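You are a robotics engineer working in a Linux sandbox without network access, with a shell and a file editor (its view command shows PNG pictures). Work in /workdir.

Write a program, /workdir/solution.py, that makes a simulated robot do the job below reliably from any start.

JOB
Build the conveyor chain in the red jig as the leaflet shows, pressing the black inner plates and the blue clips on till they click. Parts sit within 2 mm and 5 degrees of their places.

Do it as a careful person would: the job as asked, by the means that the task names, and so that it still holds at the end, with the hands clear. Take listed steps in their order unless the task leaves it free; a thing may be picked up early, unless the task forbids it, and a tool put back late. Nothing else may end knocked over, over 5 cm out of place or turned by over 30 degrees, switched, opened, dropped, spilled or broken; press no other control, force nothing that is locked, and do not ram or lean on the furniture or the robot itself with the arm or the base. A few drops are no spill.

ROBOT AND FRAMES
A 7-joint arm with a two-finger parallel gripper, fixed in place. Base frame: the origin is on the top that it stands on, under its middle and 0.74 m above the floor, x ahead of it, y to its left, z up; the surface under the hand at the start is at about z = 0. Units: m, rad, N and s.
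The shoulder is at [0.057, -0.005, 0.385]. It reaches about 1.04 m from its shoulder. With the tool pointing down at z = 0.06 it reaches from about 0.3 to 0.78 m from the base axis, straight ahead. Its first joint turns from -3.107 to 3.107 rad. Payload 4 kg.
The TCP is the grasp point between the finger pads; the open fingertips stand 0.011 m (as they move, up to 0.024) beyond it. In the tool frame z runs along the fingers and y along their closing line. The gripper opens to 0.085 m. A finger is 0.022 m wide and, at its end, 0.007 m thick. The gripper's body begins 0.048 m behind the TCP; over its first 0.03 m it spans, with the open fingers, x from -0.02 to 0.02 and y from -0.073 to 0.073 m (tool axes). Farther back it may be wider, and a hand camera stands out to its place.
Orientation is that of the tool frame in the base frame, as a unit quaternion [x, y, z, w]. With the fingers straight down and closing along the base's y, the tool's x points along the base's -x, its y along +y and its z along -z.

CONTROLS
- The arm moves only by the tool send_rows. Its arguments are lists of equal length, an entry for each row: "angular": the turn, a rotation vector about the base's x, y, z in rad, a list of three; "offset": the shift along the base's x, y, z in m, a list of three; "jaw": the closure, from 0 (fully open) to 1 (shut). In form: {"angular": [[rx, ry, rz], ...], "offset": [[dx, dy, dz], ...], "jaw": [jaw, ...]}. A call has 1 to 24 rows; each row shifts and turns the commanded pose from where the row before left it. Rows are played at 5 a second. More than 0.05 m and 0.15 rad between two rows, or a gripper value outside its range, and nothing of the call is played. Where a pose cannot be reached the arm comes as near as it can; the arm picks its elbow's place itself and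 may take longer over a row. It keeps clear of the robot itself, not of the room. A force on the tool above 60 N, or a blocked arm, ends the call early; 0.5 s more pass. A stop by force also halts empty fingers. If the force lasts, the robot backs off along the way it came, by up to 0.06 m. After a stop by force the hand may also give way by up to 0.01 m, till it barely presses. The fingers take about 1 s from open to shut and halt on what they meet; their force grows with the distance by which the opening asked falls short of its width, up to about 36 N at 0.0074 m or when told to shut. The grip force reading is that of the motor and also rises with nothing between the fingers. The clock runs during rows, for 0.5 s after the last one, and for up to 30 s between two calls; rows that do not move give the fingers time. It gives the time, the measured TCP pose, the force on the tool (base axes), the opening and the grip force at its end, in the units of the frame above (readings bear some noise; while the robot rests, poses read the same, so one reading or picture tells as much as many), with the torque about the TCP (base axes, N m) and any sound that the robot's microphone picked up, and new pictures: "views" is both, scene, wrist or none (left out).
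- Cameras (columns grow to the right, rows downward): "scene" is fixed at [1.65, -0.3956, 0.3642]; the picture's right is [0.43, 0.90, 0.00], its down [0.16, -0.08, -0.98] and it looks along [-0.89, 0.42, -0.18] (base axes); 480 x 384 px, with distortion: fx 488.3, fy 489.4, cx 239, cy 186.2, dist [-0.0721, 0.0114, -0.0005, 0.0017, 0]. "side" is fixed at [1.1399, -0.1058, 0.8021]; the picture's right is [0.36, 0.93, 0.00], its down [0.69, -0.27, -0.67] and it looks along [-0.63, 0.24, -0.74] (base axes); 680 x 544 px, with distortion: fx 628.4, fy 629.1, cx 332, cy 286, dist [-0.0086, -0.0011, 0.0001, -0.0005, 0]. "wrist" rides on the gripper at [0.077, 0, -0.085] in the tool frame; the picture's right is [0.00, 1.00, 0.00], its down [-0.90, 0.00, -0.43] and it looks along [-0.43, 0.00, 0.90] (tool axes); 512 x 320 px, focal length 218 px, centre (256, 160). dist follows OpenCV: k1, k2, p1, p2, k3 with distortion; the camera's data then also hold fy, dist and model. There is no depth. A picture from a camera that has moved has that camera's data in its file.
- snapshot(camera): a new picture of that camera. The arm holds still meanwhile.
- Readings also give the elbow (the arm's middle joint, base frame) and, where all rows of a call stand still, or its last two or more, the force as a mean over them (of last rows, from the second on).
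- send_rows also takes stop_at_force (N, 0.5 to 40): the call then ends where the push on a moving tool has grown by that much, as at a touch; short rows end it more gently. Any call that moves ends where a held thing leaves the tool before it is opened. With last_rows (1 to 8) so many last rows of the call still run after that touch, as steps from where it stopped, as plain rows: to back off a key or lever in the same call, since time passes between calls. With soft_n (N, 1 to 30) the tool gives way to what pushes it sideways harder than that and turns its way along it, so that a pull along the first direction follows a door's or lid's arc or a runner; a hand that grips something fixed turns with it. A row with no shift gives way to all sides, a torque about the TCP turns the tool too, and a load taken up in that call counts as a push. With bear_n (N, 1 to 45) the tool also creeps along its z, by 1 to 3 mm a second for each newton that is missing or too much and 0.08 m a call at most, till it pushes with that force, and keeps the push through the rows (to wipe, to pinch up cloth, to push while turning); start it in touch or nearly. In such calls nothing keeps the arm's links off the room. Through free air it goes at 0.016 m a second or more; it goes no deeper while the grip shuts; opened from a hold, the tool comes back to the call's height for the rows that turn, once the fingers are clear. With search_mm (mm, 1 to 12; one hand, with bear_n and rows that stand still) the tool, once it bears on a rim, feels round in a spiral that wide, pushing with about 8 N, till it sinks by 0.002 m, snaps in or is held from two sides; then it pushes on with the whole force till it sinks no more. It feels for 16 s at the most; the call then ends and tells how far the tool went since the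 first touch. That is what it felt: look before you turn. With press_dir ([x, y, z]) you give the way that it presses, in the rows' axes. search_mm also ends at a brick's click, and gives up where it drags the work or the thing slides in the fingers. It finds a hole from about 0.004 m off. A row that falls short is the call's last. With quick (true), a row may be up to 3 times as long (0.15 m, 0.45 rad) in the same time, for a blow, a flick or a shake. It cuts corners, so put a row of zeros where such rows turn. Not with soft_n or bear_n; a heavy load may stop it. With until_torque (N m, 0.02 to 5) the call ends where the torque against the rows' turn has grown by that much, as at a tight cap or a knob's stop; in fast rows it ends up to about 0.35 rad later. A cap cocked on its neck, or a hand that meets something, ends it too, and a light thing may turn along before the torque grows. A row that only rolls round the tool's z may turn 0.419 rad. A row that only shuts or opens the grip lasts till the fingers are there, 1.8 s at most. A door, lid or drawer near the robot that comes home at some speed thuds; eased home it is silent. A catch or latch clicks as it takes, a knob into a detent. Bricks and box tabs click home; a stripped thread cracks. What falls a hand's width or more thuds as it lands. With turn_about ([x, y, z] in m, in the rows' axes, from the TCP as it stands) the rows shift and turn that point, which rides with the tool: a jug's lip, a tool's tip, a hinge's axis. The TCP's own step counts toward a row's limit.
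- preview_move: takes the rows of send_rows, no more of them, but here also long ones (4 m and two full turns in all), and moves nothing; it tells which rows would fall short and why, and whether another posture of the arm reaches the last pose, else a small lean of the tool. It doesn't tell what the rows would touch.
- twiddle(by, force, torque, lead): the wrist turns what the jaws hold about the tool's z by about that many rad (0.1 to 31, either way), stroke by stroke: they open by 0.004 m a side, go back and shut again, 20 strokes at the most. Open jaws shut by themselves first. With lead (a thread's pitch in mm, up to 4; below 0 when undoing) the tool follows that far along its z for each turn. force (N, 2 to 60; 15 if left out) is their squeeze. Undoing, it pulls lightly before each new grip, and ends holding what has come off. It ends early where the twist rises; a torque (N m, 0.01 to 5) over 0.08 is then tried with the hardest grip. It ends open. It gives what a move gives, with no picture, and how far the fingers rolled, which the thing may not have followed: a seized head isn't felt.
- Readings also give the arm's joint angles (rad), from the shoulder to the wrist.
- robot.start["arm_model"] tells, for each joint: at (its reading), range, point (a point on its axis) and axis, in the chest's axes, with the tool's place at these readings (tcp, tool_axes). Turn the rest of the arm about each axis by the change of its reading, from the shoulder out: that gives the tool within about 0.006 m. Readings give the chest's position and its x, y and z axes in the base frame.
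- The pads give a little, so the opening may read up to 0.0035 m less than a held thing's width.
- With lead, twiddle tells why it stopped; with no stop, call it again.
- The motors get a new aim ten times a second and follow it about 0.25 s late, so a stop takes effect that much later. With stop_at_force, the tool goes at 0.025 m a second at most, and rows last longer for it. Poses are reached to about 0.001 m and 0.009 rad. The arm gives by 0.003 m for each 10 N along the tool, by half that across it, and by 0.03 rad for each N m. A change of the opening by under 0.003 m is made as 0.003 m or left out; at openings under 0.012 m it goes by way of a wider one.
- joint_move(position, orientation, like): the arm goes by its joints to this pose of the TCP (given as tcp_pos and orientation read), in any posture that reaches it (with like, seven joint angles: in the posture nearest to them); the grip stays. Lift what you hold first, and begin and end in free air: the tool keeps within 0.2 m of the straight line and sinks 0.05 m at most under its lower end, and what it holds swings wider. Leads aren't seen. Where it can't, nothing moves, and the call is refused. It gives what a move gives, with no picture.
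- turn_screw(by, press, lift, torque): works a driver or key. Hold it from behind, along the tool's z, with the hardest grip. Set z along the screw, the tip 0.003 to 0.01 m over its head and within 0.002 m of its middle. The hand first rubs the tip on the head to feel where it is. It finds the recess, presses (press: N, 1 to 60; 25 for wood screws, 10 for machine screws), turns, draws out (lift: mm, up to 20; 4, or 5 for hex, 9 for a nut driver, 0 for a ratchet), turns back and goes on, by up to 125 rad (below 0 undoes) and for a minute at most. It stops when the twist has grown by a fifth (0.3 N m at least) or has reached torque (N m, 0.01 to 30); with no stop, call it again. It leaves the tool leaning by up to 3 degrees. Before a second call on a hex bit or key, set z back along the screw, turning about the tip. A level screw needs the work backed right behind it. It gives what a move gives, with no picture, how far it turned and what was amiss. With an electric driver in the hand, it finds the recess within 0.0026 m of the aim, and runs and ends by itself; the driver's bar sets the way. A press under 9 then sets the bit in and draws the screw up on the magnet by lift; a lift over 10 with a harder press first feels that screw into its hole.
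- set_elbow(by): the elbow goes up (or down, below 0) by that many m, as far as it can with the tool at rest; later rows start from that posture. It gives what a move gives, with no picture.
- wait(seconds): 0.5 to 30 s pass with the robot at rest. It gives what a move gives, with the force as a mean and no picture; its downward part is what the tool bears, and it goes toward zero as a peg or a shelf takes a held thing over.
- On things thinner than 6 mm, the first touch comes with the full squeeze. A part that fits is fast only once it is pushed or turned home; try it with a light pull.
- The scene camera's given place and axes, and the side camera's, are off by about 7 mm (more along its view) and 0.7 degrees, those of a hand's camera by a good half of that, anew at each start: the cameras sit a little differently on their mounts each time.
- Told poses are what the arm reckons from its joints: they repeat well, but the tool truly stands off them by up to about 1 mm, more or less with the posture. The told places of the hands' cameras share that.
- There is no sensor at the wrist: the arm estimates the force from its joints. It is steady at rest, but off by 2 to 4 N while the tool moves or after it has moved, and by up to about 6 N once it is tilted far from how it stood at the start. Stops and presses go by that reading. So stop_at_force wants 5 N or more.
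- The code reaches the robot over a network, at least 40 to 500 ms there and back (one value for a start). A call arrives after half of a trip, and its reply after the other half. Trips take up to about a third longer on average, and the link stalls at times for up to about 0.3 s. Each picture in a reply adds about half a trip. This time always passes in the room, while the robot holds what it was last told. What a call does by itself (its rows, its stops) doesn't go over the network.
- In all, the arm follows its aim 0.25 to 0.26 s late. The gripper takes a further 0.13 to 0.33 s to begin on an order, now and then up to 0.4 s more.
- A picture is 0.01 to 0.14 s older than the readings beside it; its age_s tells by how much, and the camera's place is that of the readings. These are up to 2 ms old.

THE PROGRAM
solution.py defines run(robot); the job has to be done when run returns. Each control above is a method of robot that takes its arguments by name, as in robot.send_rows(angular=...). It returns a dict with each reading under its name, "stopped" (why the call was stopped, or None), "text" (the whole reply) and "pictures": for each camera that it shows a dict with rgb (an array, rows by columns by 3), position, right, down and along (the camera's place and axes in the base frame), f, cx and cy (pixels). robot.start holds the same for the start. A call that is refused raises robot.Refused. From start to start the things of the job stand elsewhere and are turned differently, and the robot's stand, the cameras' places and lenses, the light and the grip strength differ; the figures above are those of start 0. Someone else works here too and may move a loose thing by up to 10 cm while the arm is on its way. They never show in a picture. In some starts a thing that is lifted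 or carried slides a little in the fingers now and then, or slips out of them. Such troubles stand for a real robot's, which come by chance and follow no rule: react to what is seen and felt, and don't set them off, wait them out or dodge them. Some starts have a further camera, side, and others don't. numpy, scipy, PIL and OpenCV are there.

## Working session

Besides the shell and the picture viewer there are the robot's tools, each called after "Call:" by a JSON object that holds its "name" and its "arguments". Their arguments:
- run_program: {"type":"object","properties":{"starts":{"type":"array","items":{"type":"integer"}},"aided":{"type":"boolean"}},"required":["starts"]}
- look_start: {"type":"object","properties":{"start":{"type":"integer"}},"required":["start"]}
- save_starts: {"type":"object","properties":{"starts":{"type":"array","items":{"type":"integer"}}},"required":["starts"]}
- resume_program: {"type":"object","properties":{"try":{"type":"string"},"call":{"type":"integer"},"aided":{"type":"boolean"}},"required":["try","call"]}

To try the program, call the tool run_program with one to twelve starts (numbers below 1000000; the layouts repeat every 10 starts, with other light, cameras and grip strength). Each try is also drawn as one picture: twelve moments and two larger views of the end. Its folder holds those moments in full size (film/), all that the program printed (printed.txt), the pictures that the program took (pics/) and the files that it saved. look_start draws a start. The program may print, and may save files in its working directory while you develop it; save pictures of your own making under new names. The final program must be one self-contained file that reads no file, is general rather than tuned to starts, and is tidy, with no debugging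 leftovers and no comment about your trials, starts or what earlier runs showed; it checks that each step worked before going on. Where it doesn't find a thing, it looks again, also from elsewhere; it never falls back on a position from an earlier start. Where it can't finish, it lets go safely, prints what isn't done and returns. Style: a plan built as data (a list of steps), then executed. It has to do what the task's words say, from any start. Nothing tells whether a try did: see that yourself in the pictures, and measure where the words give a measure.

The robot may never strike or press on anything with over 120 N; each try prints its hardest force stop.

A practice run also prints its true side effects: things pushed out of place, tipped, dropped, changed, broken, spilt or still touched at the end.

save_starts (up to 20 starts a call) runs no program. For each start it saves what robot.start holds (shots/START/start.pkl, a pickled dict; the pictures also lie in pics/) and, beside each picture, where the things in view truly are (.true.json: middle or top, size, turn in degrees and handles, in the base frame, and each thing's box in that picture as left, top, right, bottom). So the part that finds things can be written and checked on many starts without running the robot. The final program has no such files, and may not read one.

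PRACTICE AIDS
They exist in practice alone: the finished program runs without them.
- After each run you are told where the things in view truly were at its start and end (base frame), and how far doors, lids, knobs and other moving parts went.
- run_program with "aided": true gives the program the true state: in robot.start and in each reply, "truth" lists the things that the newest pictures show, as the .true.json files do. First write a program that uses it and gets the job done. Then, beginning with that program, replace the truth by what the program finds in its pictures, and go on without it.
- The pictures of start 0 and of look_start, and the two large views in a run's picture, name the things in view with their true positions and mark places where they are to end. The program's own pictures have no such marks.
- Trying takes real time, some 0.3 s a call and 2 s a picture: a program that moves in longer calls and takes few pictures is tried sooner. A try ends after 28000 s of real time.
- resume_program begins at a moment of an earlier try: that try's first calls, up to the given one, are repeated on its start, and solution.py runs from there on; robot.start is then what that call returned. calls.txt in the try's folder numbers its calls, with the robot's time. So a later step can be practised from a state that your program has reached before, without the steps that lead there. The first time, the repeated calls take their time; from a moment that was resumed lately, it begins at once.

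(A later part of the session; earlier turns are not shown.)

```bash
cd /workdir; cat src/a_geometry.py src/b_arm.py
```

```text
"""Builds the conveyor chain in the red jig.

The wrist camera surveys the bench and is calibrated on the empty jig. The plan is a list of
steps, one for each part and each press. A part is found, gripped, measured in the fingers
against the jig, let down by touch and checked in a picture; a press has to be heard to snap.

Poses are 4 x 4 matrices in the base frame; lengths are in m, angles in rad, forces in N.
"""
from collections import namedtuple
from contextlib import suppress
from dataclasses import dataclass
from itertools import product

import cv2
import numpy as np
from scipy.optimize import least_squares
from scipy.spatial.transform import Rotation

inv = np.linalg.inv


class Failure(Exception):
    """An action did not have the effect that it should have."""


# ---------------------------------------------------------------------------- frames

def shift(x=0.0, y=0.0, z=0.0):
    x, y, z = np.broadcast_arrays(x, y, z)
    pose = np.tile(np.eye(4), x.shape + (1, 1))
    pose[..., :3, 3] = np.stack([x, y, z], -1)
    return pose


def turn(axis, angle):
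    i, j = {"x": (1, 2), "y": (2, 0), "z": (0, 1)}[axis]
    pose = np.tile(np.eye(4), np.shape(angle) + (1, 1))
    pose[..., i, i] = pose[..., j, j] = np.cos(angle)
    pose[..., j, i] = np.sin(angle)
    pose[..., i, j] = -np.sin(angle)
    return pose


def flat(x, y, yaw, z=0.0):
    """The pose of something that lies level."""
    return shift(x, y, z) @ turn("z", yaw)


def hand(yaw, pitch):
    """Fingers down, the camera on the side that yaw points to; pitch swings the fingers that way."""
    return turn("z", yaw) @ turn("x", np.pi) @ turn("y", pitch)


def nudge(step):
    """The pose made of three shifts and a rotation vector."""
    pose = shift(*step[:3])
    pose[:3, :3] = Rotation.from_rotvec(step[3:6]).as_matrix()
    return pose


def offset(pose):
    """The inverse of nudge."""
    return np.r_[pose[:3, 3], Rotation.from_matrix(pose[:3, :3]).as_rotvec()]


def carry(pose, points):
    """Points given in the frame of a pose (or of each of many), in the frame around it."""
    return points @ np.swapaxes(pose[..., :3, :3], -1, -2) + pose[..., None, :3, 3]


def place_of(pose):
    return pose[..., :3, 3]


def yaw_of(pose):
    return np.arctan2(-pose[..., 0, 1], pose[..., 1, 1])


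def apart(a, b):
    """The level distance between two poses."""
    return np.linalg.norm(a[..., :2, 3] - b[..., :2, 3], axis=-1)


def wrap(angle, period=2 * np.pi):
    return (angle + period / 2) % period - period / 2


def ramp(value, zero, one):
    return np.clip((value - zero) / (one - zero), 0.0, 1.0)


def grid(*axes):
    """All combinations of the values on the axes, as one flat array for each axis."""
    return [a.ravel() for a in np.meshgrid(*axes, indexing="ij")]


class Box:
    """An obstacle, given by its extent along the axes of a pose."""

    def __init__(self, x, y, z, pose=np.eye(4)):
        low, high = np.array([x, y, z], float).T
        self.half = (high - low) / 2
        middle = pose @ shift(*(high + low) / 2)
        self.into = inv(middle)
        self.top = middle[2, 3] + np.abs(middle[2, :3]) @ self.half

    def distance(self, points):
        beyond = np.abs(points @ self.into[:3, :3].T + self.into[:3, 3]) - self.half
        return np.linalg.norm(np.maximum(beyond, 0), axis=-1)

    def hides(self, eye, points):
        """Whether the lines from the eye to the points run through the box."""
        start = self.into[:3, :3] @ eye + self.into[:3, 3]
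        along = (points - eye) @ self.into[:3, :3].T + 1e-12
        a, b = (-self.half - start) / along, (self.half - start) / along
        return np.maximum(np.minimum(a, b).max(-1), 0) < np.minimum(np.maximum(a, b).min(-1), 1)


def distance(points, boxes):
    """How far each point lies from the nearest box."""
    return np.min([box.distance(points) for box in boxes], axis=0)


TABLE = Box((-2, 2), (-2, 2), (-1, 0))


# ---------------------------------------------------------------------------- the robot

SHOULDER = np.array([0.06, 0.0, 0.385])
UPPER_ARM, FOREARM, WRIST_TO_TCP = 0.4208, 0.3143, 0.3095
JOINT_LOW = np.array([-3.05, -2.19, -3.05, 0.04, -3.05, -2.04, -3.05])
JOINT_HIGH = np.array([1.8, 2.19, 3.05, 2.53, 3.05, 2.04, 3.05])    # the post bounds the first
OPEN = 0.0852
GIVE = 0.0005                                               # how far the arm yields for each newton
LENS = np.array([0.077, 0.0, -0.0855])                      # the camera in the tool frame
GAZE = np.array([-0.3, 0.0, 0.954])                         # its line of sight past the fingers
STAND = [
    Box((-0.085, 0.123), (-0.133, 0.213), (0.07, 0.10)),    # the shelf that bears the arm
    Box((-0.10, 0.10), (-0.10, 0.10), (0.0, 0.07)),         # its foot
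    Box((0.01, 0.11), (-0.05, 0.05), (0.10, 0.44)),         # the arm's first link
    Box((-0.09, -0.015), (0.135, 0.205), (0.10, 1.2)),      # the post on the shelf
]


def fingertip(gap):
    """How far the fingertips stand beyond the TCP at an opening."""
    return np.sqrt(0.05715 ** 2 - (gap / 2 - 0.0057) ** 2) - 0.033


def hand_balls(gap):
    """The fingers and the rest of the hand, each as balls (x, y, z, radius) in the tool frame."""
    tip, half = fingertip(gap), gap / 2
    fingers, body = [], []
    for side, x in product((-1, 1), (-0.007, 0.0, 0.007)):
        fingers += [(x, side * (half + r), tip - back, r)
                    for back, r in ((0.004, 0.004), (0.012, 0.004), (0.021, 0.005), (0.033, 0.008))]
    for side in (-1, 1):
        body += [(0, side * (half + 0.012), tip - 0.054, 0.019),
                 (0, side * (0.044 + 0.094 * gap), -0.07, 0.022), (0, side * 0.02, -0.07, 0.022),
                 (0.078, side * 0.014, -0.095, 0.022), (0.06, side * 0.022, -0.15, 0.028),
                 (-0.036, side * 0.012, -0.09, 0.024), (-0.036, side * 0.012, -0.115, 0.024)]
    body += [(0.045, 0, -0.10, 0.022)] + [(0, 0, -z, 0.048) for z in np.arange(0.12, 0.33, 0.04)]
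    return np.array(fingers), np.array(body)


def clearance(poses, balls, boxes):
    """For each pose of the tool, the least distance between the balls and the boxes."""
    return (distance(carry(poses, balls[:, :3]), boxes) - balls[:, 3]).min(-1)


def strain(joints):
    """Grows as the joints come near their limits, and is endless beyond them."""
    room = np.minimum(joints - JOINT_LOW, JOINT_HIGH - joints)
    wanted = np.array([0.3, 0.3, 0.3, 0.35, 1.2, 0.4, 1.2])
    cost = (np.maximum(1 - room / wanted, 0) ** 2).sum(-1) * 4
    return np.where((room > 0.07).all(-1), cost, np.inf)


def postures(poses):
    """For each pose of the tool, the easiest joint angles and their cost (endless out of reach)."""
    swivel, flip = grid(np.linspace(-0.6, 0.6, 7), (1.0, -1.0))
    poses = poses[..., None, :, :]
    reach = place_of(poses) - WRIST_TO_TCP * poses[..., :3, 2] - SHOULDER
    span = np.linalg.norm(reach, axis=-1, keepdims=True)
    out = reach / span
    up = np.array([0, 0, 1.0]) - out * out[..., 2:]
    up /= np.linalg.norm(up, axis=-1, keepdims=True)
    ahead = np.clip((span ** 2 + UPPER_ARM ** 2 - FOREARM ** 2) / (2 * span), -UPPER_ARM, UPPER_ARM)
    aside = np.cos(swivel)[:, None] * up + np.sin(swivel)[:, None] * np.cross(up, out)
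    elbow = ahead * out + np.sqrt(UPPER_ARM ** 2 - ahead ** 2) * aside
    q1 = np.arctan2(elbow[..., 1], elbow[..., 0])
    q2 = np.arccos(np.clip(elbow[..., 2] / UPPER_ARM, -1, 1))
    frame = turn("z", q1) @ turn("y", q2)
    forearm = np.einsum("...ji,...j->...i", frame[..., :3, :3], reach - elbow)
    q3 = -np.arctan2(forearm[..., 1], forearm[..., 0])
    q4 = np.arctan2(np.hypot(forearm[..., 0], forearm[..., 1]), forearm[..., 2])
    frame = frame @ turn("z", -q3) @ turn("y", q4)
    wrist = np.swapaxes(frame, -1, -2) @ poses @ turn("z", np.pi)
    q5 = -np.arctan2(flip * wrist[..., 1, 2], flip * wrist[..., 0, 2])
    q6 = flip * np.arccos(np.clip(wrist[..., 2, 2], -1, 1))
    q7 = -np.arctan2(flip * wrist[..., 2, 1], -flip * wrist[..., 2, 0])
    joints = np.stack([q1, q2, q3, q4, q5, q6, q7], -1)
    cost = strain(joints) + swivel ** 2 + 0.1 * q5 ** 2 + 0.05 * q7 ** 2
    best = cost.argmin(-1)[..., None]
    return np.take_along_axis(joints, best[..., None], -2)[..., 0, :], cost.min(-1)


def bearing(poses):
    """The direction in which poses lie from the shoulder."""
    return np.arctan2(poses[..., 1, 3] - SHOULDER[1], poses[..., 0, 3] - SHOULDER[0])


def heading(poses):
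    """The yaw of the hand, within half a turn of its bearing so that the wrist never winds up."""
    return bearing(poses) + wrap(yaw_of(poses @ turn("x", np.pi)) - bearing(poses))


def line(start, end, step=0.03):
    """Poses along a straight move, a row apart."""
    first, last = heading(start), heading(end)
    leans = turn("z", -first) @ start, turn("z", -last) @ end
    tilt = Rotation.from_matrix(leans[1][:3, :3] @ leans[0][:3, :3].T).as_rotvec()
    way = place_of(end) - place_of(start)
    count = max(1, np.linalg.norm(way) / step, np.hypot(last - first, np.linalg.norm(tilt)) / 0.12)
    share = np.linspace(0, 1, int(np.ceil(count)) + 1)[1:]
    poses = turn("z", first + share * (last - first))
    poses[:, :3, :3] @= Rotation.from_rotvec(share[:, None] * tilt).as_matrix() @ leans[0][:3, :3]
    poses[:, :3, 3] = place_of(start) + share[:, None] * way
    return poses


def lines(corners):
    return np.concatenate([line(a, b) for a, b in zip(corners, corners[1:])])


class Arm:
    """Sends poses to the robot as rows, and keeps track of the pose that it has been told."""

    def __init__(self, robot):
        self.robot = robot
        self.reply = robot.start
        self.aim = self.pose
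        self.opening = OPEN
        self.snaps = 0

    @property
    def pose(self):
        pose = shift(*self.reply["tcp_pos"])
        pose[:3, :3] = Rotation.from_quat(self.reply["orientation"]).as_matrix()
        return pose

    @property
    def gap(self):
        return self.reply["finger_gap"]

    @property
    def joints(self):
        return np.array(self.reply["joint angles"])

    def rows(self, poses):
        before = np.concatenate([self.aim[None], poses[:-1]])
        turns = Rotation.from_matrix(poses[:, :3, :3] @ np.swapaxes(before[:, :3, :3], 1, 2))
        return dict(angular=turns.as_rotvec().round(6).tolist(),
                    offset=(place_of(poses) - place_of(before)).round(6).tolist(),
                    jaw=[float(ramp(self.opening, OPEN, 0.0002))] * len(poses))

    def send(self, poses, **options):
        try:
            self.reply = self.robot.send_rows(**self.rows(poses), **options)
        except self.robot.Refused as refusal:
            raise Failure(f"a move was refused: {refusal}") from refusal
        self.aim = self.pose if self.reply["stopped"] else poses[-1]
        self.snaps += "snap" in str(self.reply.get("heard"))

    def follow(self, poses, rest=1):
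        """Moves through free air. Anything that ends the move early is a failure."""
        poses = np.concatenate([poses] + [poses[-1:]] * rest)
        for first in range(0, len(poses), 24):
            self.send(poses[first:first + 24])
            miss = offset(inv(self.aim) @ self.pose)
            if self.reply["stopped"] or np.abs(miss[:3]).max() > 0.008 or np.abs(miss[3:]).max() > 0.05:
                self.aim = self.pose
                raise Failure(self.reply["stopped"] or "the arm fell short of its aim")
        scatter = np.array([0.0005] * 3 + [0.003] * 3)      # what goes beyond this is drift of the aim
        self.aim = self.aim @ nudge(miss - np.clip(miss / 2, -scatter, scatter))

    def move(self, pose, rest=1):
        self.follow(line(self.aim, pose), rest)

    def picture(self):
        """Comes to rest, and gives a picture of the wrist camera that goes with the readings."""
        self.send(self.aim[None], views="wrist")
        return self.reply["pictures"]["wrist"]

    def feel(self, pose, force):
        """Moves straight toward a pose until the tool touches something. Tells whether it did."""
        start, way = self.aim, place_of(pose) - place_of(self.aim)
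        length = np.linalg.norm(way)
        self.send(line(start, pose, max(0.003, length / 23)), stop_at_force=force)
        if self.reply["stopped"]:
            self.aim = shift(*way * (way @ (place_of(self.pose) - place_of(start))) / length ** 2) @ start
        return bool(self.reply["stopped"])

    def feel_round(self, force, radius):
        """Bears down and feels round in a spiral for a hole."""
        self.send(np.array([self.aim] * 2), bear_n=force, search_mm=1000 * radius, press_dir=[0, 0, -1])
        if not self.reply["stopped"]:
            self.aim = shift(z=-force * GIVE) @ self.pose

    def set_fingers(self, opening):
        self.opening = min(opening, OPEN)
        self.send(np.array([self.aim] * 3))

    def swing(self, pose, joints=None):
        """Goes to a pose by the joints: to the given ones, or else to the easiest."""
        with suppress(self.robot.Refused):
            self.reply = self.robot.joint_move(
                position=place_of(pose).tolist(),
                orientation=Rotation.from_matrix(pose[:3, :3]).as_quat().tolist(),
                like=(postures(pose)[0] if joints is None else joints).tolist())
            self.aim = self.pose if self.reply["stopped"] else pose

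    def ease(self, tolerance):
        """Brings a drifted elbow back to its easiest place, in steps so small that the tool stays put."""
        now, easiest = self.joints, postures(self.aim)[0]
        if abs(easiest[2] - now[2]) > tolerance and easiest[5] * now[5] > 0.02:
            for joints in np.linspace(now, easiest, int(np.abs(easiest - now).max() / 0.3) + 2)[1:]:
                self.swing(self.aim, joints)

    def travel(self, path):
        """Follows a long path. Near the post, the elbow is kept from drifting toward it."""
        near_post = postures(path)[0][:, 0].max() > 1.2
        for piece in np.array_split(path, len(path) // 6 + 1 if near_post else 1):
            self.ease(0.2 if near_post else 0.6)
            self.follow(piece, rest=2)
```

```bash
cd /workdir; cat src/c_vision.py
```

```text
# ---------------------------------------------------------------------------- pictures

ALWAYS, FACING, AVERTED = 0, 1, -1


def camera_pose(picture):
    axes = np.stack([picture["right"], picture["down"], picture["along"]], 1)
    pose = shift(*picture["position"])
    pose[:3, :3] = Rotation.from_matrix(axes).as_matrix()
    return pose


def sample(image, pixels):
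    """The values of an image at sub-pixel places; zero outside of it."""
    places = np.clip(pixels, -5, 5000).reshape(-1, 2).astype(np.float32)
    padded = np.resize(places, (len(places) // 1024 + 1, 1024, 2))
    values = cv2.remap(image, padded, None, cv2.INTER_LINEAR).reshape((-1,) + image.shape[2:])
    return values[:len(places)].reshape(pixels.shape[:-1] + image.shape[2:])


class View:
    """A picture of the wrist camera, with its colours judged against the green of the table."""

    def __init__(self, picture, tool, gap, green=None):
        self.told = self.pose = camera_pose(picture)
        self.tool, self.gap = tool, gap
        self.focal = picture["f"]
        self.centre = np.array([picture["cx"], picture["cy"]]) - 0.5
        smooth = cv2.GaussianBlur(picture["rgb"].astype(np.float32), (0, 0), 0.6)
        logs = np.log(smooth + 6)
        tones = np.dstack([logs.mean(2), logs[..., 0] - logs[..., 1], logs[..., 2] - logs[..., 1]])
        lit = tones[tones[..., 0] > 3.7]
        if green is None:
            green = np.median(lit[lit[:, 1] < np.percentile(lit[:, 1], 20)], axis=0)
        table = lit[(np.abs(lit - green)[:, 1:] < 0.07).all(1)]
        self.green = np.median(table, axis=0) if len(table) > 5000 else green
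        self.image = picture["rgb"].astype(np.float32) / np.exp(self.green[0])
        self.colours = self.classify(*np.moveaxis(tones - self.green, 2, 0), ramp(smooth[..., 1], 225, 245))
        self.clear = np.ones(tones.shape[:2], np.float32)

    @staticmethod
    def classify(light, red, blue, glare):
        table = ramp(np.hypot(red, blue), 0.16, 0.09)
        weight = cv2.GaussianBlur(table, (0, 0), 12) + 0.01
        light = light - cv2.GaussianBlur(table * light, (0, 0), 12) / weight
        grey = (1 - table) * ramp(red, 0.48, 0.38) * ramp(blue, -0.16, -0.08) * ramp(blue, 0.5, 0.35)
        warm = ramp(blue, -0.1, -0.2)
        yellow = warm * ramp(red + blue, 0.11, 0.04)
        wood = (warm - yellow) * ramp(red, 0.75, 0.62)
        return dict(table=table, other=1 - table, ground=np.maximum(table, wood), wood=wood, grey=grey,
                    black=grey * ramp(light, 0.3, 0.15), white=grey * ramp(light, 0.05, 0.3),
                    dim=ramp(light, 0.4, 0.1), yellow=np.maximum(yellow, glare), blue=ramp(blue, 0.3, 0.45),
                    red=ramp(red, 0.5, 0.75) * ramp(blue, -0.3, -0.15))

    @property
    def eye(self):
        return place_of(self.pose)

    def pixels(self, points):
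        """Where points of the camera's own frame show."""
        return self.centre + self.focal * points[..., :2] / np.maximum(points[..., 2:], 1e-3)

    def rays(self, pixels):
        return np.c_[(pixels - self.centre) / self.focal, np.ones(len(pixels))] @ self.pose[:3, :3].T

    def on_level(self, pixels, z):
        """The points at a height that show at these pixels."""
        rays = self.rays(pixels)
        return self.eye + rays * (self.eye[2] - z) / np.maximum(-rays[:, 2:], 1e-3)

    def screen(self, boxes, margin=0.004):
        """Marks what the boxes and the hand itself hide."""
        tip, boxes = fingertip(self.gap) + margin, list(boxes)
        boxes.append(Box((-0.02, 0.018), (-0.08, 0.08), (-0.07, -0.05), self.tool))
        for side in (self.tool, self.tool @ turn("z", np.pi)):
            inner, wide = self.gap / 2 - margin, 0.011 + margin
            boxes.append(Box((-wide, wide), (inner, inner + 0.014 + 2 * margin), (-0.05, tip), side))
            boxes.append(Box((-0.02, 0.02), (inner + 0.008, 0.08), (-0.05, tip - 0.044), side))
        height, width = self.clear.shape
        rows, columns = grid(np.arange(0.5, height, 2), np.arange(0.5, width, 2))
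        ends = self.on_level(np.c_[columns, rows], 0.0)
        hidden = np.any([box.hides(self.eye, ends) for box in boxes], axis=0)
        self.clear = cv2.resize(np.float32(~hidden).reshape(height // 2, -1), (width, height))

    def sees(self, points):
        return sample(self.clear, self.pixels(carry(inv(self.pose), points))) > 0.99


def match(views, pattern, poses):
    """How well a pattern of (colour, points) is met at each pose, and how much of it is in sight."""
    score, sight = 1.0, 1.0
    for colour, points in pattern:
        found, seen = 0.0, 0.0
        for view in views:
            pixels = view.pixels(carry(np.float32(inv(view.pose) @ poses), np.float32(points)))
            clear = sample(view.clear, pixels)
            found = found + (sample(view.colours[colour], pixels) * clear).mean(-1)
            seen = seen + clear.mean(-1)
        score, sight = score * found / (seen + 0.02), np.minimum(sight, seen)
    return score, sight


def best_match(views, pattern, poses, step, rounds=3):
    """The best of some level poses, improved in ever finer steps (m, rad), and its score."""
    if not len(poses):
        return None, 0.0
    for scale in 0.5 ** np.arange(rounds + 1):
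        score, sight = match(views, pattern, poses)
        score = score * ramp(sight, 0.3, 0.7)
        best = poses[score.argmax()]
        around = (-1, -0.5, 0, 0.5, 1)
        x, y, yaw = grid(around, around, around)
        poses = best @ flat(x * step[0] * scale, y * step[0] * scale, yaw * step[1] * scale)
    return best, score.max()


def likeness(views, skin, hull, poses):
    """How well a body explains the pictures at each pose, whichever way up that has it.

    skin has, for each colour, rows of a point and its normal (zero: shows from all sides). Just
    outside of the hull's points, the first colour is expected to end.
    """
    found, seen, around = 0.0, 0.0, 0.0
    directions = circle(1.0, count=16)[:, :2]
    for view in views:
        frames = np.float32(inv(view.pose) @ poses)
        depth = np.linalg.norm(place_of(frames), axis=1, keepdims=True)
        to_eye = -np.einsum("nij,ni->nj", frames[:, :3, :3], place_of(frames)) / depth
        for colour, rows in skin:
            pixels = view.pixels(carry(frames, np.float32(rows[:, :3])))
            facing = np.where(rows[:, 3:].any(1), ramp(to_eye @ rows[:, 3:].T, 0.1, 0.6), 1.0)
            weight = facing * sample(view.clear, pixels)
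            found = found + (weight * sample(view.colours[colour], pixels)).sum(1)
            seen = seen + (0.9 * weight + 0.1 * facing).sum(1)
        pixels = view.pixels(carry(frames, np.float32(hull)))
        pixels = np.take_along_axis(pixels, (pixels @ directions.T).argmax(1)[..., None], 1)
        pixels = pixels + directions * 0.0015 * view.focal / depth[..., None]
        around = around + sample(view.colours[skin[0][0]] * view.clear, pixels).mean(1) / len(views)
    return (found / seen) ** 2 * (1 - around)


def distinct(poses, scores, count):
    """The best poses that differ in their places or in their upward axes."""
    poses = poses[np.argsort(-scores)]
    marks = np.c_[place_of(poses) / 0.015, poses[:, :3, 2]].round() + 0.0
    return poses[np.sort(np.unique(marks, axis=0, return_index=True)[1])[:count]]


def climb(merit, poses, spread, rounds=10):
    """Improves each of some poses by ever smaller random steps."""
    random = np.random.default_rng(0)
    for scale in np.geomspace(1, 0.15, rounds):
        steps = random.normal(size=(30, 6)) * spread * scale
        tries = poses[:, None] @ np.array([np.eye(4)] + [nudge(step) for step in steps])
        scores = merit(tries.reshape(-1, 4, 4)).reshape(len(poses), -1)
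        poses = tries[np.arange(len(poses)), scores.argmax(1)]
    return poses


def spots(view, colour, z, spacing):
    """Poses on the table, about a spacing apart, over which a picture has a colour at a height."""
    rows, columns = np.nonzero(view.colours[colour] * view.clear > 0.5)
    points = view.on_level(np.c_[columns, rows], z)
    points = points[np.linalg.norm(points - view.eye, axis=1) < 2.2 * view.eye[2]]
    cells = np.unique(np.round(points[:, 0] / spacing) + 1j * np.round(points[:, 1] / spacing))
    return shift(cells.real * spacing, cells.imag * spacing)


def edge_offsets(image, pixels, normals, window):
    """How far along its normal the nearest clear edge lies from each pixel, and its strength."""
    steps = np.arange(-2 * window - 1, 2 * window + 1.1, 0.5)
    across = pixels[:, None] + steps[:, None] * normals[:, None]
    along = normals[:, None, ::-1] * (1, -1)
    profile = np.atleast_3d(np.mean([sample(image, across + k * along) for k in (-0.8, 0, 0.8)], axis=0))
    slope = np.linalg.norm(profile[:, 3:] + profile[:, 2:-1] - profile[:, 1:-2] - profile[:, :-3], axis=2) / 2
    steps = steps[2:-3] + 0.25
    left, middle, right = slope[:, :-2], slope[:, 1:-1], slope[:, 2:]
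    merit = ((middle >= left) & (middle > right)) * np.sqrt(middle) * np.exp(-0.5 * (steps / window) ** 2)
    at = np.arange(len(pixels)), merit.argmax(1)
    between = 0.25 * (left[at] - right[at]) / np.minimum(left[at] - 2 * middle[at] + right[at], -1e-6)
    return steps[at[1]] + np.clip(between, -0.5, 0.5), middle[at] * (merit[at] > 0)


def edge_misses(view, edges, poses, window, colour):
    """For each point of a model that shows at poses[0]: how far it lies from an edge of the picture,
    how far the other poses take it that way, and how clear that edge is."""
    frames, normals = inv(view.pose) @ poses, np.c_[edges[:, 3:5], np.zeros(len(edges))]
    to_eye = place_of(inv(frames[0])) - edges[:, :3]
    pixels = view.pixels(carry(frames, edges[:, :3]))
    ahead = view.pixels(carry(frames[0], edges[:, :3] + 1e-4 * np.cross((0, 0, 1), normals)))
    shown = ((to_eye * normals).sum(1) * to_eye[:, 2] * edges[:, 5] >= 0) & (sample(view.clear, pixels[0]) > 0.99)
    pixels, across = pixels[:, shown], (ahead - pixels[0])[shown, ::-1] * (1, -1)
    across /= np.linalg.norm(across, axis=1, keepdims=True) + 1e-12
    miss, strength = edge_offsets(view.image if colour is None else view.colours[colour], pixels[0], across, window)
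    return miss, ((pixels[1:] - pixels[0]) * across).sum(2).T, ramp(strength, 0.03, 0.15)


def fit_edges(views, edges, pose, spread, windows=(3, 2, 1.5, 1, 1), colour=None, first=None):
    """Fits a model's edges to some pictures, or to the patches of one colour in them.

    edges has a row (x, y, z, normal x, normal y, when it shows) for each point of a rim. The pose
    is expected to be right within a spread (three shifts, three turns); the fit begins at first,
    if given. Returns the fitted pose and the share of its points that lie on an edge.
    """
    spread = np.maximum(spread, 1e-6)
    state = np.zeros(6) if first is None else offset(inv(pose) @ first) / spread
    for window in windows:
        poses = pose @ np.array([nudge((state + 0.01 * e) * spread) for e in np.eye(7, 6, -1)])
        miss, moves, trust = map(np.concatenate, zip(*[edge_misses(v, edges, poses, window, colour) for v in views]))
        if len(miss) < 8:
            return pose, 0.0
        slopes, change = moves / 0.01, np.zeros(6)
        for slack in (2.0, 1.0, 0.6, 0.4, 0.4):
            weight = trust / (1 + ((slopes @ change - miss) / (slack * window)) ** 2) / (0.8 * window) ** 2
            change = np.linalg.solve(slopes.T @ (weight[:, None] * slopes) + np.eye(6),
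                                     slopes.T @ (weight * miss) - state)
        state = state + change
    on_edge = (np.abs(slopes @ change - miss) < 0.8) * trust
    return pose @ nudge(state * spread), on_edge.sum() / (len(on_edge) + 5 * len(views))


def calibrate(views, fits, points):
    """From a level thing as fitted in pictures from many sides: its pose, and the camera's true
    pose in its told frame."""
    start = flat(*place_of(fits[0])[:2], yaw_of(fits[0]))
    spread = np.r_[0.01, 0.01, 0.05, 0.0003, [0.004] * 3, [0.008] * 3, [0.0004] * 3 * len(views)]
    shown = [points[view.sees(carry(fit, points))] for view, fit in zip(views, fits)]
    found = [view.pixels(carry(inv(view.pose) @ fit, p)) for view, fit, p in zip(views, fits, shown)]

    def misses(state):
        x = state * spread
        poses = [inv(view.told @ nudge(x[4:10])) @ shift(*slack) @ start @ flat(*x[:4])
                 for view, slack in zip(views, x[10:].reshape(-1, 3))]
        return np.concatenate([state] + [(view.pixels(carry(pose, p)) - pixels).ravel() / 1.5
                                         for view, pose, p, pixels in zip(views, poses, shown, found)])

    x = least_squares(misses, np.zeros(len(spread)), diff_step=1e-3).x * spread
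    return start @ flat(*x[:4]), nudge(x[4:10])
```

```bash
cd /workdir; cat src/d_things.py
```

```text
# ---------------------------------------------------------------------------- the things

def circle(radius, x=0.0, count=20):
    """An outline as rows of (x, y, normal x, normal y)."""
    angle = (np.arange(count) + 0.5) * 2 * np.pi / count
    normal = np.c_[np.cos(angle), np.sin(angle)]
    return np.c_[radius * normal + (x, 0), normal]


def rectangle(long, wide, x=0.0, step=0.004):
    sides = []
    for sign in (-1, 1):
        sides += [(x + a, sign * wide, 0, sign) for a in np.arange(0.003 - long, long - 0.002, step)]
        sides += [(x + sign * long, a, sign, 0) for a in np.arange(0.003 - wide, wide - 0.002, step / 2)]
    return np.array(sides)


def stadium(radius, count=28):
    ends = circle(radius, count=count)
    ends[:, 0] += PITCH / 2 * np.sign(ends[:, 2])
    along = np.linspace(-0.022, 0.022, count // 3)
    return np.r_[ends, [(x, side * radius, 0, side) for x in along for side in (-1, 1)]]


def pair(radius, count=20):
    return np.r_[circle(radius, -PITCH / 2, count), circle(radius, PITCH / 2, count)]


def hollow(outline):
    return outline * (1, 1, -1, -1)


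def at_height(outline, z):
    return np.c_[outline[:, :2], np.full(len(outline), z)]


def rim(outline, z, when=ALWAYS):
    return np.c_[at_height(outline, z), outline[:, 2:], np.full(len(outline), when)]


def wall(outline, low, high):
    """The edges of an upright wall that stand out against what is behind it."""
    return np.r_[rim(outline, low, FACING), rim(outline, high, AVERTED)]


def patch(xs, ys, z):
    x, y = grid(xs, ys)
    return np.c_[x, y, np.full(len(x), z)]


PITCH = 0.05
JIG_TOP, STEEL_TOP, CHAIN_TOP = 0.012, 0.0168, 0.052
JIG_OUTLINE = wall(rectangle(0.155, 0.03), 0.0, JIG_TOP)
JIG_EDGES = np.r_[JIG_OUTLINE, rim(rectangle(0.1423, 0.022), STEEL_TOP, AVERTED)]
POCKET_EDGES = np.concatenate([rim(hollow(rectangle(0.0385, 0.0137, x)), STEEL_TOP, AVERTED)
                               for x in (-PITCH, PITCH)])
JIG_SOLIDS = (
    [((-0.155, 0.155), (-0.03, 0.03), (0, JIG_TOP))]
    + [((-0.1423, 0.1423), y, (0, STEEL_TOP)) for y in ((-0.022, -0.0137), (0.0137, 0.022))]
    + [(x, (-0.022, 0.022), (0, STEEL_TOP)) for x in ((-0.1423, -0.0885), (-0.0115, 0.0115), (0.0885, 0.1423))]
    + [((x - 0.004, x + 0.004), (-0.004, 0.004), (0, 0.029)) for x in (-0.125, 0.125)]
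)
JIG_PATTERN = [
    ("red", at_height(rectangle(0.149, 0.0265, step=0.016), JIG_TOP)),
    ("red", patch((-0.08, -0.05, -0.02, 0.02, 0.05, 0.08), (-0.006, 0.006), JIG_TOP)),
    ("grey", patch((-0.135, -0.115, -0.097, 0.0, 0.097, 0.115, 0.135), (-0.012, 0.012), STEEL_TOP)),
    ("table", at_height(rectangle(0.167, 0.042, step=0.025), 0.006)),
]

CARD_SLOPE = turn("x", np.radians(60))
CARD_PATTERN = [
    ("other", carry(CARD_SLOPE, patch(np.linspace(-0.2, 0.2, 9), (0.008, 0.06, 0.15), 0))),
    ("other", carry(CARD_SLOPE, patch((-0.2, 0.2), np.linspace(0.01, 0.15, 6), 0))),
    ("table", patch(np.linspace(-0.2, 0.2, 9), (-0.008,), 0)),
    ("table", carry(CARD_SLOPE, patch((-0.224, 0.224), np.linspace(0.01, 0.15, 6), 0))),
]

BOARD_HALF, BOARD_TOP, RAIL_TOP = 0.1, 0.006, 0.018
RAIL = (-0.0355, 0.0355), (-0.0085, 0.0085), (BOARD_TOP - RAIL_TOP, 0)     # as it lies under its plate
BOARD_PATTERN = [
    ("other", at_height(rectangle(0.094, 0.094, step=0.03), BOARD_TOP)),
    ("wood", patch(np.linspace(-0.085, 0.085, 6), np.linspace(-0.085, 0.085, 6), BOARD_TOP)),
    ("table", at_height(rectangle(0.107, 0.107, step=0.03), 0.003)),
]

ACROSS, LENGTHWISE, ANY_WAY = 0.0, np.pi / 2, None
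UPRIGHT = np.eye(4)
BEVEL = 0.001


@dataclass(eq=False)
class Grip:
    """A way to hold a part. The fingers come down the z axis of a frame that lies in the part."""
    frame: np.ndarray
    closing: float      # the turn of the closing line from that frame's y
    width: float        # between the pads
    tips: float         # the height of the fingertips in that frame
    top: float          # and that of the top of what they hold
    cost: float = 0.0


@dataclass(eq=False)
class Kind:
    """A kind of part. Its frame has x along it and z up from the middle of its underside."""
    name: str
    long: float         # half of its length and width
    wide: float
    high: float
    seat: float         # the height of its underside in the jig, before any press
    play: float         # this near its seat, it is surely on its posts
    pattern: list       # its colours from above, its colours from all sides, and its edges
    skin: list
    edges: np.ndarray
    grips: list
    post: float = 0.0   # the radius of a link's two posts

    def surroundings(self, colour):
        """The pattern of the part standing free on something of a colour."""
        outline = circle(0.021, count=12) if self.long == self.wide else stadium(self.wide + 0.005, 12)
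        return self.pattern + [(colour, at_height(outline, min(self.high / 2, 0.004)))]


def plate_face(radius, z):
    return np.r_[patch((-0.013, 0.0, 0.013), (-0.6 * radius, 0.0, 0.6 * radius), z),
                 patch((-PITCH / 2, PITCH / 2), (-0.8 * radius, 0.8 * radius), z),
                 patch((-PITCH / 2 - 0.8 * radius, PITCH / 2 + 0.8 * radius), (0.0,), z)]


def facing(points, normals=(0, 0, 0)):
    return np.c_[points, np.broadcast_to(normals, points.shape)]


def plate_skin(radius, z):
    return facing(np.r_[at_height(stadium(radius - 0.0015, 16), z), patch((-0.012, 0.0, 0.012), (-0.003, 0.003), z)])


def link(name, colour, post, high, seat, play, edges):
    pattern = [(colour, plate_face(0.0125, 0.004)), ("other", at_height(pair(0.8 * post, 6), high))]
    posts = np.concatenate([at_height(pair(0.7 * post, 4), z) for z in (0.6 * high, high - 0.002)])
    skin = [(colour, plate_skin(0.0125, 0.002)), ("other", facing(posts))]
    grips = [Grip(UPRIGHT, LENGTHWISE, PITCH + 2 * post, 0.007, high),
             *(Grip(shift(x), ANY_WAY, 2 * post, 0.007, high, 1.0) for x in (-PITCH / 2, PITCH / 2)),
             Grip(shift(z=0.004) @ turn("x", np.pi), LENGTHWISE, 0.075, -0.004, 0.004, 6.0),
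             *(Grip(shift(z=0.002) @ turn("x", side * np.pi / 2), ACROSS, 0.004, -0.004, 0.0125, 6.0) for side in (-1, 1))]
    return Kind(name, 0.0375, 0.0125, high, seat, play, pattern, skin, edges, grips, post)


def roller(radius, high, seat, play):
    pattern = [("white", at_height(circle(0.0095, count=10), high)), ("dim", at_height(circle(0.003, count=5), high))]
    ring, bore, side = circle(0.0097, count=12), circle(0.004, count=6), circle(radius - 0.0007, count=14)
    ends = ((0.0, (0, 0, -1)), (high, (0, 0, 1)))
    skin = [("white", np.concatenate([facing(at_height(ring, z), normal) for z, normal in ends])),
            ("dim", np.concatenate([facing(at_height(bore, z), normal) for z, normal in ends])),
            ("grey", np.concatenate([facing(at_height(side, z), at_height(side[:, 2:], 0)) for z in (0.001, high - 0.001)]))]
    edges = np.r_[wall(circle(radius, count=36), BEVEL, high - BEVEL / 2), rim(hollow(circle(0.0078, count=28)), high)]
    grips = [Grip(UPRIGHT, ANY_WAY, 2 * radius, 0.003, high),
             Grip(shift(-radius, 0, high / 2) @ turn("y", np.pi / 2), LENGTHWISE, high, 0.003, 2 * radius, 6.0)]
    return Kind("roller", radius, radius, high, seat, play, pattern, skin, edges, grips)


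def plate(name, colour, radius, hole, high, seat, play):
    edges = np.r_[wall(stadium(radius - 0.0001), BEVEL, high - BEVEL / 2), wall(hollow(pair(hole, 14)), BEVEL, high)]
    overhangs = PITCH / 2 + radius > RAIL[0][1]     # if not, the fingertips have to stay above the rail's ends
    tips, cost = (-0.0045, 8.0) if overhangs else (0.0003, 25.0)
    grips = [Grip(UPRIGHT, ACROSS, 2 * radius, -high, high),
             Grip(UPRIGHT, LENGTHWISE, PITCH + 2 * radius, tips, high, cost)]
    return Kind(name, PITCH / 2 + radius, radius, high, seat, play, [(colour, plate_face(radius, high))],
                [(colour, plate_skin(radius, high / 2))], edges, grips)


PIN_LINK = link("pin link", "yellow", 0.0045, 0.04, JIG_TOP, 0.002,
                np.r_[wall(stadium(0.0124), 0.0, 0.0035), rim(pair(0.0045, 12), 0.0385, AVERTED)])
BUSH_LINK = link("bush link", "black", 0.0075, 0.024, 0.016, 0.008,
                 np.r_[wall(stadium(0.0124), 0.0007, 0.0035), rim(pair(0.0073), 0.0238, AVERTED),
                       rim(hollow(pair(0.0048, 14)), 0.024)])
ROLLER = roller(0.0115, 0.016, 0.02, 0.008)
INNER_PLATE = plate("inner plate", "black", 0.0125, 0.0076, 0.004, 0.0375, 0.0016)
OUTER_PLATE = plate("outer plate", "yellow", 0.0125, 0.0047, 0.004, 0.0403, 0.006)
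CLIP = plate("clip", "blue", 0.0095, 0.0047, 0.002, 0.0467, 0.0016)
LOOSE_KINDS, BOARD_KINDS = (PIN_LINK, BUSH_LINK, ROLLER), (INNER_PLATE, OUTER_PLATE, CLIP)


@dataclass(eq=False)
class Part:
    kind: Kind
    pose: np.ndarray

    @property
    def level(self):
        return self.pose[2, 2] > 0.997

    @property
    def centre(self):
        return place_of(self.pose @ shift(z=self.kind.high / 2))

    @property
    def box(self):
        kind = self.kind
        return Box((-kind.long, kind.long), (-kind.wide, kind.wide), (0, kind.high), self.pose)

    @property
    def boxes(self):
        """Its shape more closely: a link is a plate and two posts."""
        kind, around = self.kind, (-self.kind.post, self.kind.post)
        if not kind.post:
            return [self.box]
        posts = [Box(around, around, (0, kind.high), self.pose @ shift(x)) for x in (-PITCH / 2, PITCH / 2)]
        return [Box((-kind.long, kind.long), (-kind.wide, kind.wide), (0, 0.004), self.pose)] + posts

    @property
    def balls(self):
        outline = rectangle(self.kind.long - 0.002, self.kind.wide - 0.002, step=0.02)
        points = carry(self.pose, np.r_[at_height(outline, 0.002), at_height(outline, self.kind.high - 0.002)])
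        return np.c_[points, np.full(len(points), 0.002)]


def spun(poses, yaws):
    return (poses[:, None] @ turn("z", yaws)).reshape(-1, 4, 4)


def find_jig(view):
    """The pose of the empty jig, or None."""
    poses = spots(view, "grey", STEEL_TOP, 0.008)
    poses = poses[match([view], [("red", at_height(circle(0.027), JIG_TOP))], poses)[0] > 0.15]
    pose, score = best_match([view], JIG_PATTERN, spun(poses, np.arange(0, np.pi, 0.06)), (0.008, 0.06))
    return pose if score > 0.2 else None


def fit_empty_jig(view, pose):
    """The jig's pose as one picture has it, even if the camera isn't yet calibrated; or None."""
    spread = (0.01, 0.01, 0.008, 0.012, 0.012, 0.03)
    rough, _ = fit_edges([view], JIG_OUTLINE, pose, spread, (12, 8, 5, 3), "table")
    pose, share = fit_edges([view], np.r_[JIG_EDGES, POCKET_EDGES], pose, spread, (2, 1.5, 1, 1), first=rough)
    return pose if share > 0.8 else None


def find_card(views, jig):
    """The pose of the lower edge of the leaflet, which stands beside the jig; or None."""
    side, x, y, yaw = grid((0, np.pi), np.arange(-0.24, 0.25, 0.02), np.arange(0.13, 0.42, 0.015),
                           np.arange(-0.48, 0.5, 0.08))
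    pose, score = best_match(views, CARD_PATTERN, jig @ turn("z", side) @ flat(x, y, yaw), (0.02, 0.08))
    return pose if score > 0.5 else None


def find_board(views):
    """The pose of the wooden board that the plates lie on, or None."""
    poses = np.concatenate([spots(view, "wood", BOARD_TOP, 0.01) for view in views])
    poses = poses[match(views, [("table", at_height(circle(0.15), 0))], poses)[0] > 0.4]
    pose, score = best_match(views, BOARD_PATTERN, spun(poses, np.arange(0, np.pi / 2, 0.08)), (0.01, 0.08))
    return pose if score > 0.35 else None


def find_parts(view, kind, z, ground, allowed):
    """The parts of a kind that a picture shows standing at a height, each with its merit."""
    pattern = kind.surroundings(ground)
    colour, face = pattern[0]
    poses = shift(z=z) @ spots(view, "other" if kind is ROLLER else colour, z + face[0, 2], 0.003)
    poses = poses[allowed(place_of(poses))]
    ring = [(ground, at_height(circle(kind.wide + 0.012, count=12), face[0, 2]))]
    poses = poses[match([view], ring, poses)[0] > 0.25]
    poses = spun(poses, np.zeros(1) if kind is ROLLER else np.arange(0, np.pi, 0.2))
    score, sight = match([view], pattern, poses)
    likely = (score > 0.3) & (sight > 0.5)
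    poses, score, found = poses[likely], score[likely], []
    while len(poses):
        rough, value = best_match([view], pattern, poses[[score.argmax()]], (0.003, 0.2), rounds=2)
        spread = (0.003, 0.003, 0.0005, 0, 0, 0.1 * (kind is not ROLLER))
        pose, share = fit_edges([view], kind.edges, rough, spread, (2, 1.5, 1, 1))
        if value > 0.42 and share > 0.45 and match([view], pattern, pose)[1] > 0.75:
            found.append((value * share * np.sqrt(kind.long), Part(kind, pose)))
        others = apart(poses, rough) > kind.long + 0.005
        others[score.argmax()] = False
        poses, score = poses[others], score[others]
    return found


def appraise(view, kind, pose, spread):
    """A part as a picture has it near the pose where it is expected, and how much of it is there."""
    pose, share = fit_edges([view], kind.edges, pose, np.multiply(spread, (1, 1, 1, 1, 1, kind is not ROLLER)))
    return Part(kind, pose), share * np.sqrt(match([view], kind.pattern[:1], pose)[0])


RESTING_TILTS = (0.0, 0.0, np.pi / 2, 1.8, np.pi)      # upright, on the side and upturned


def colour_cloud(views, colour, place):
    """The points round a place that have a colour in most pictures, each with a weight that is low
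    amid a wide stretch of that colour."""
    around = np.arange(-0.14, 0.14, 0.004)
    points = np.stack(grid(place[0] + around, place[1] + around, np.arange(0.002, 0.06, 0.004)), 1)
    found, amid, seen = 0.0, 0.0, 1e-6
    for view in views:
        pixels = view.pixels(carry(inv(view.pose), points))
        clear = sample(view.clear, pixels)
        found = found + clear * sample(view.colours[colour], pixels)
        amid = amid + clear * sample(cv2.blur(view.colours[colour], (51, 51)), pixels)
        seen = seen + clear
    keep = found > np.maximum(0.6 * seen, 1.5)
    return points[keep], (1.01 - amid[keep] / seen[keep]) ** 6


def find_fallen(views, kind, place, solids, likely=()):
    """The best account of a part that lies anyhow near a place, among some boxes, or at one of some
    likely poses: its score and the part."""
    solids = [box for box in solids if box.distance(place) < 0.3]
    supports = [TABLE] + [box for box in solids if box.top < 0.06]
    colour, face, hull = kind.skin[0][0], kind.skin[0][1][:, :3], kind.edges[::3, :3]
    origin = shift(z=-face[:, 2].mean())

    def merit(centred):
        poses = centred @ origin
        free = (distance(carry(poses, face[::3]) + (0, 0, 0.002), solids + [TABLE]) > 0).mean(1)
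        borne = ramp(distance(carry(poses, hull), supports).min(1), 0.012, 0.003)
        return likeness(views, kind.skin, hull, poses) * free ** 3 * borne

    points, weights = colour_cloud(views, colour, place)
    weights *= distance(points, solids + [TABLE]) > 0
    poses = np.reshape(likely, (-1, 4, 4))
    if weights.any():
        random = np.random.default_rng(0)
        yaws, spins = random.uniform(0, 2 * np.pi, (2, 80000))
        tilts = np.arccos(random.uniform(-1, 1, len(yaws)))
        tilts[30000:], spins[30000:] = random.choice(RESTING_TILTS, 50000), 0.0
        tries = shift(*random.choice(points, len(yaws), p=weights / weights.sum()).T)
        tries = tries @ turn("z", yaws) @ turn("x", tilts) @ turn("z", spins)
        score, sight = match(views, [(colour, face[::2])], tries @ origin)
        tries = tries[np.argsort(-score * ramp(sight, 0, 2))[:15000]]
        tries = climb(merit, distinct(tries, merit(tries), 80), np.array([0.004] * 3 + [0.3] * 3))
        poses = np.concatenate([poses, distinct(tries, merit(tries), 16) @ origin])
    fits = [fit_edges(views, kind.edges, pose, [0.002] * 3 + [0.1] * 3) for pose in poses]
    scored = [(share * merit(pose[None] @ inv(origin))[0] ** 0.5, settled(kind, pose)) for pose, share in fits]
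    return max(scored, key=lambda entry: entry[0], default=(0.0, None))


def settled(kind, pose):
    """A part at a fitted pose: as upright as its symmetry allows, and level if it is nearly so."""
    middle = shift(z=kind.high / 2)
    pose = pose @ middle
    if pose[2, 2] < 0 and not kind.post:
        pose = pose @ turn("x", np.pi)
    if kind is ROLLER:
        pose = pose @ turn("z", np.arctan2(pose[2, 1], pose[2, 0]))
    if pose[2, 2] > 0.997:
        pose = flat(*place_of(pose)[:2], yaw_of(pose), pose[2, 3])
    return Part(kind, pose @ inv(middle))
```

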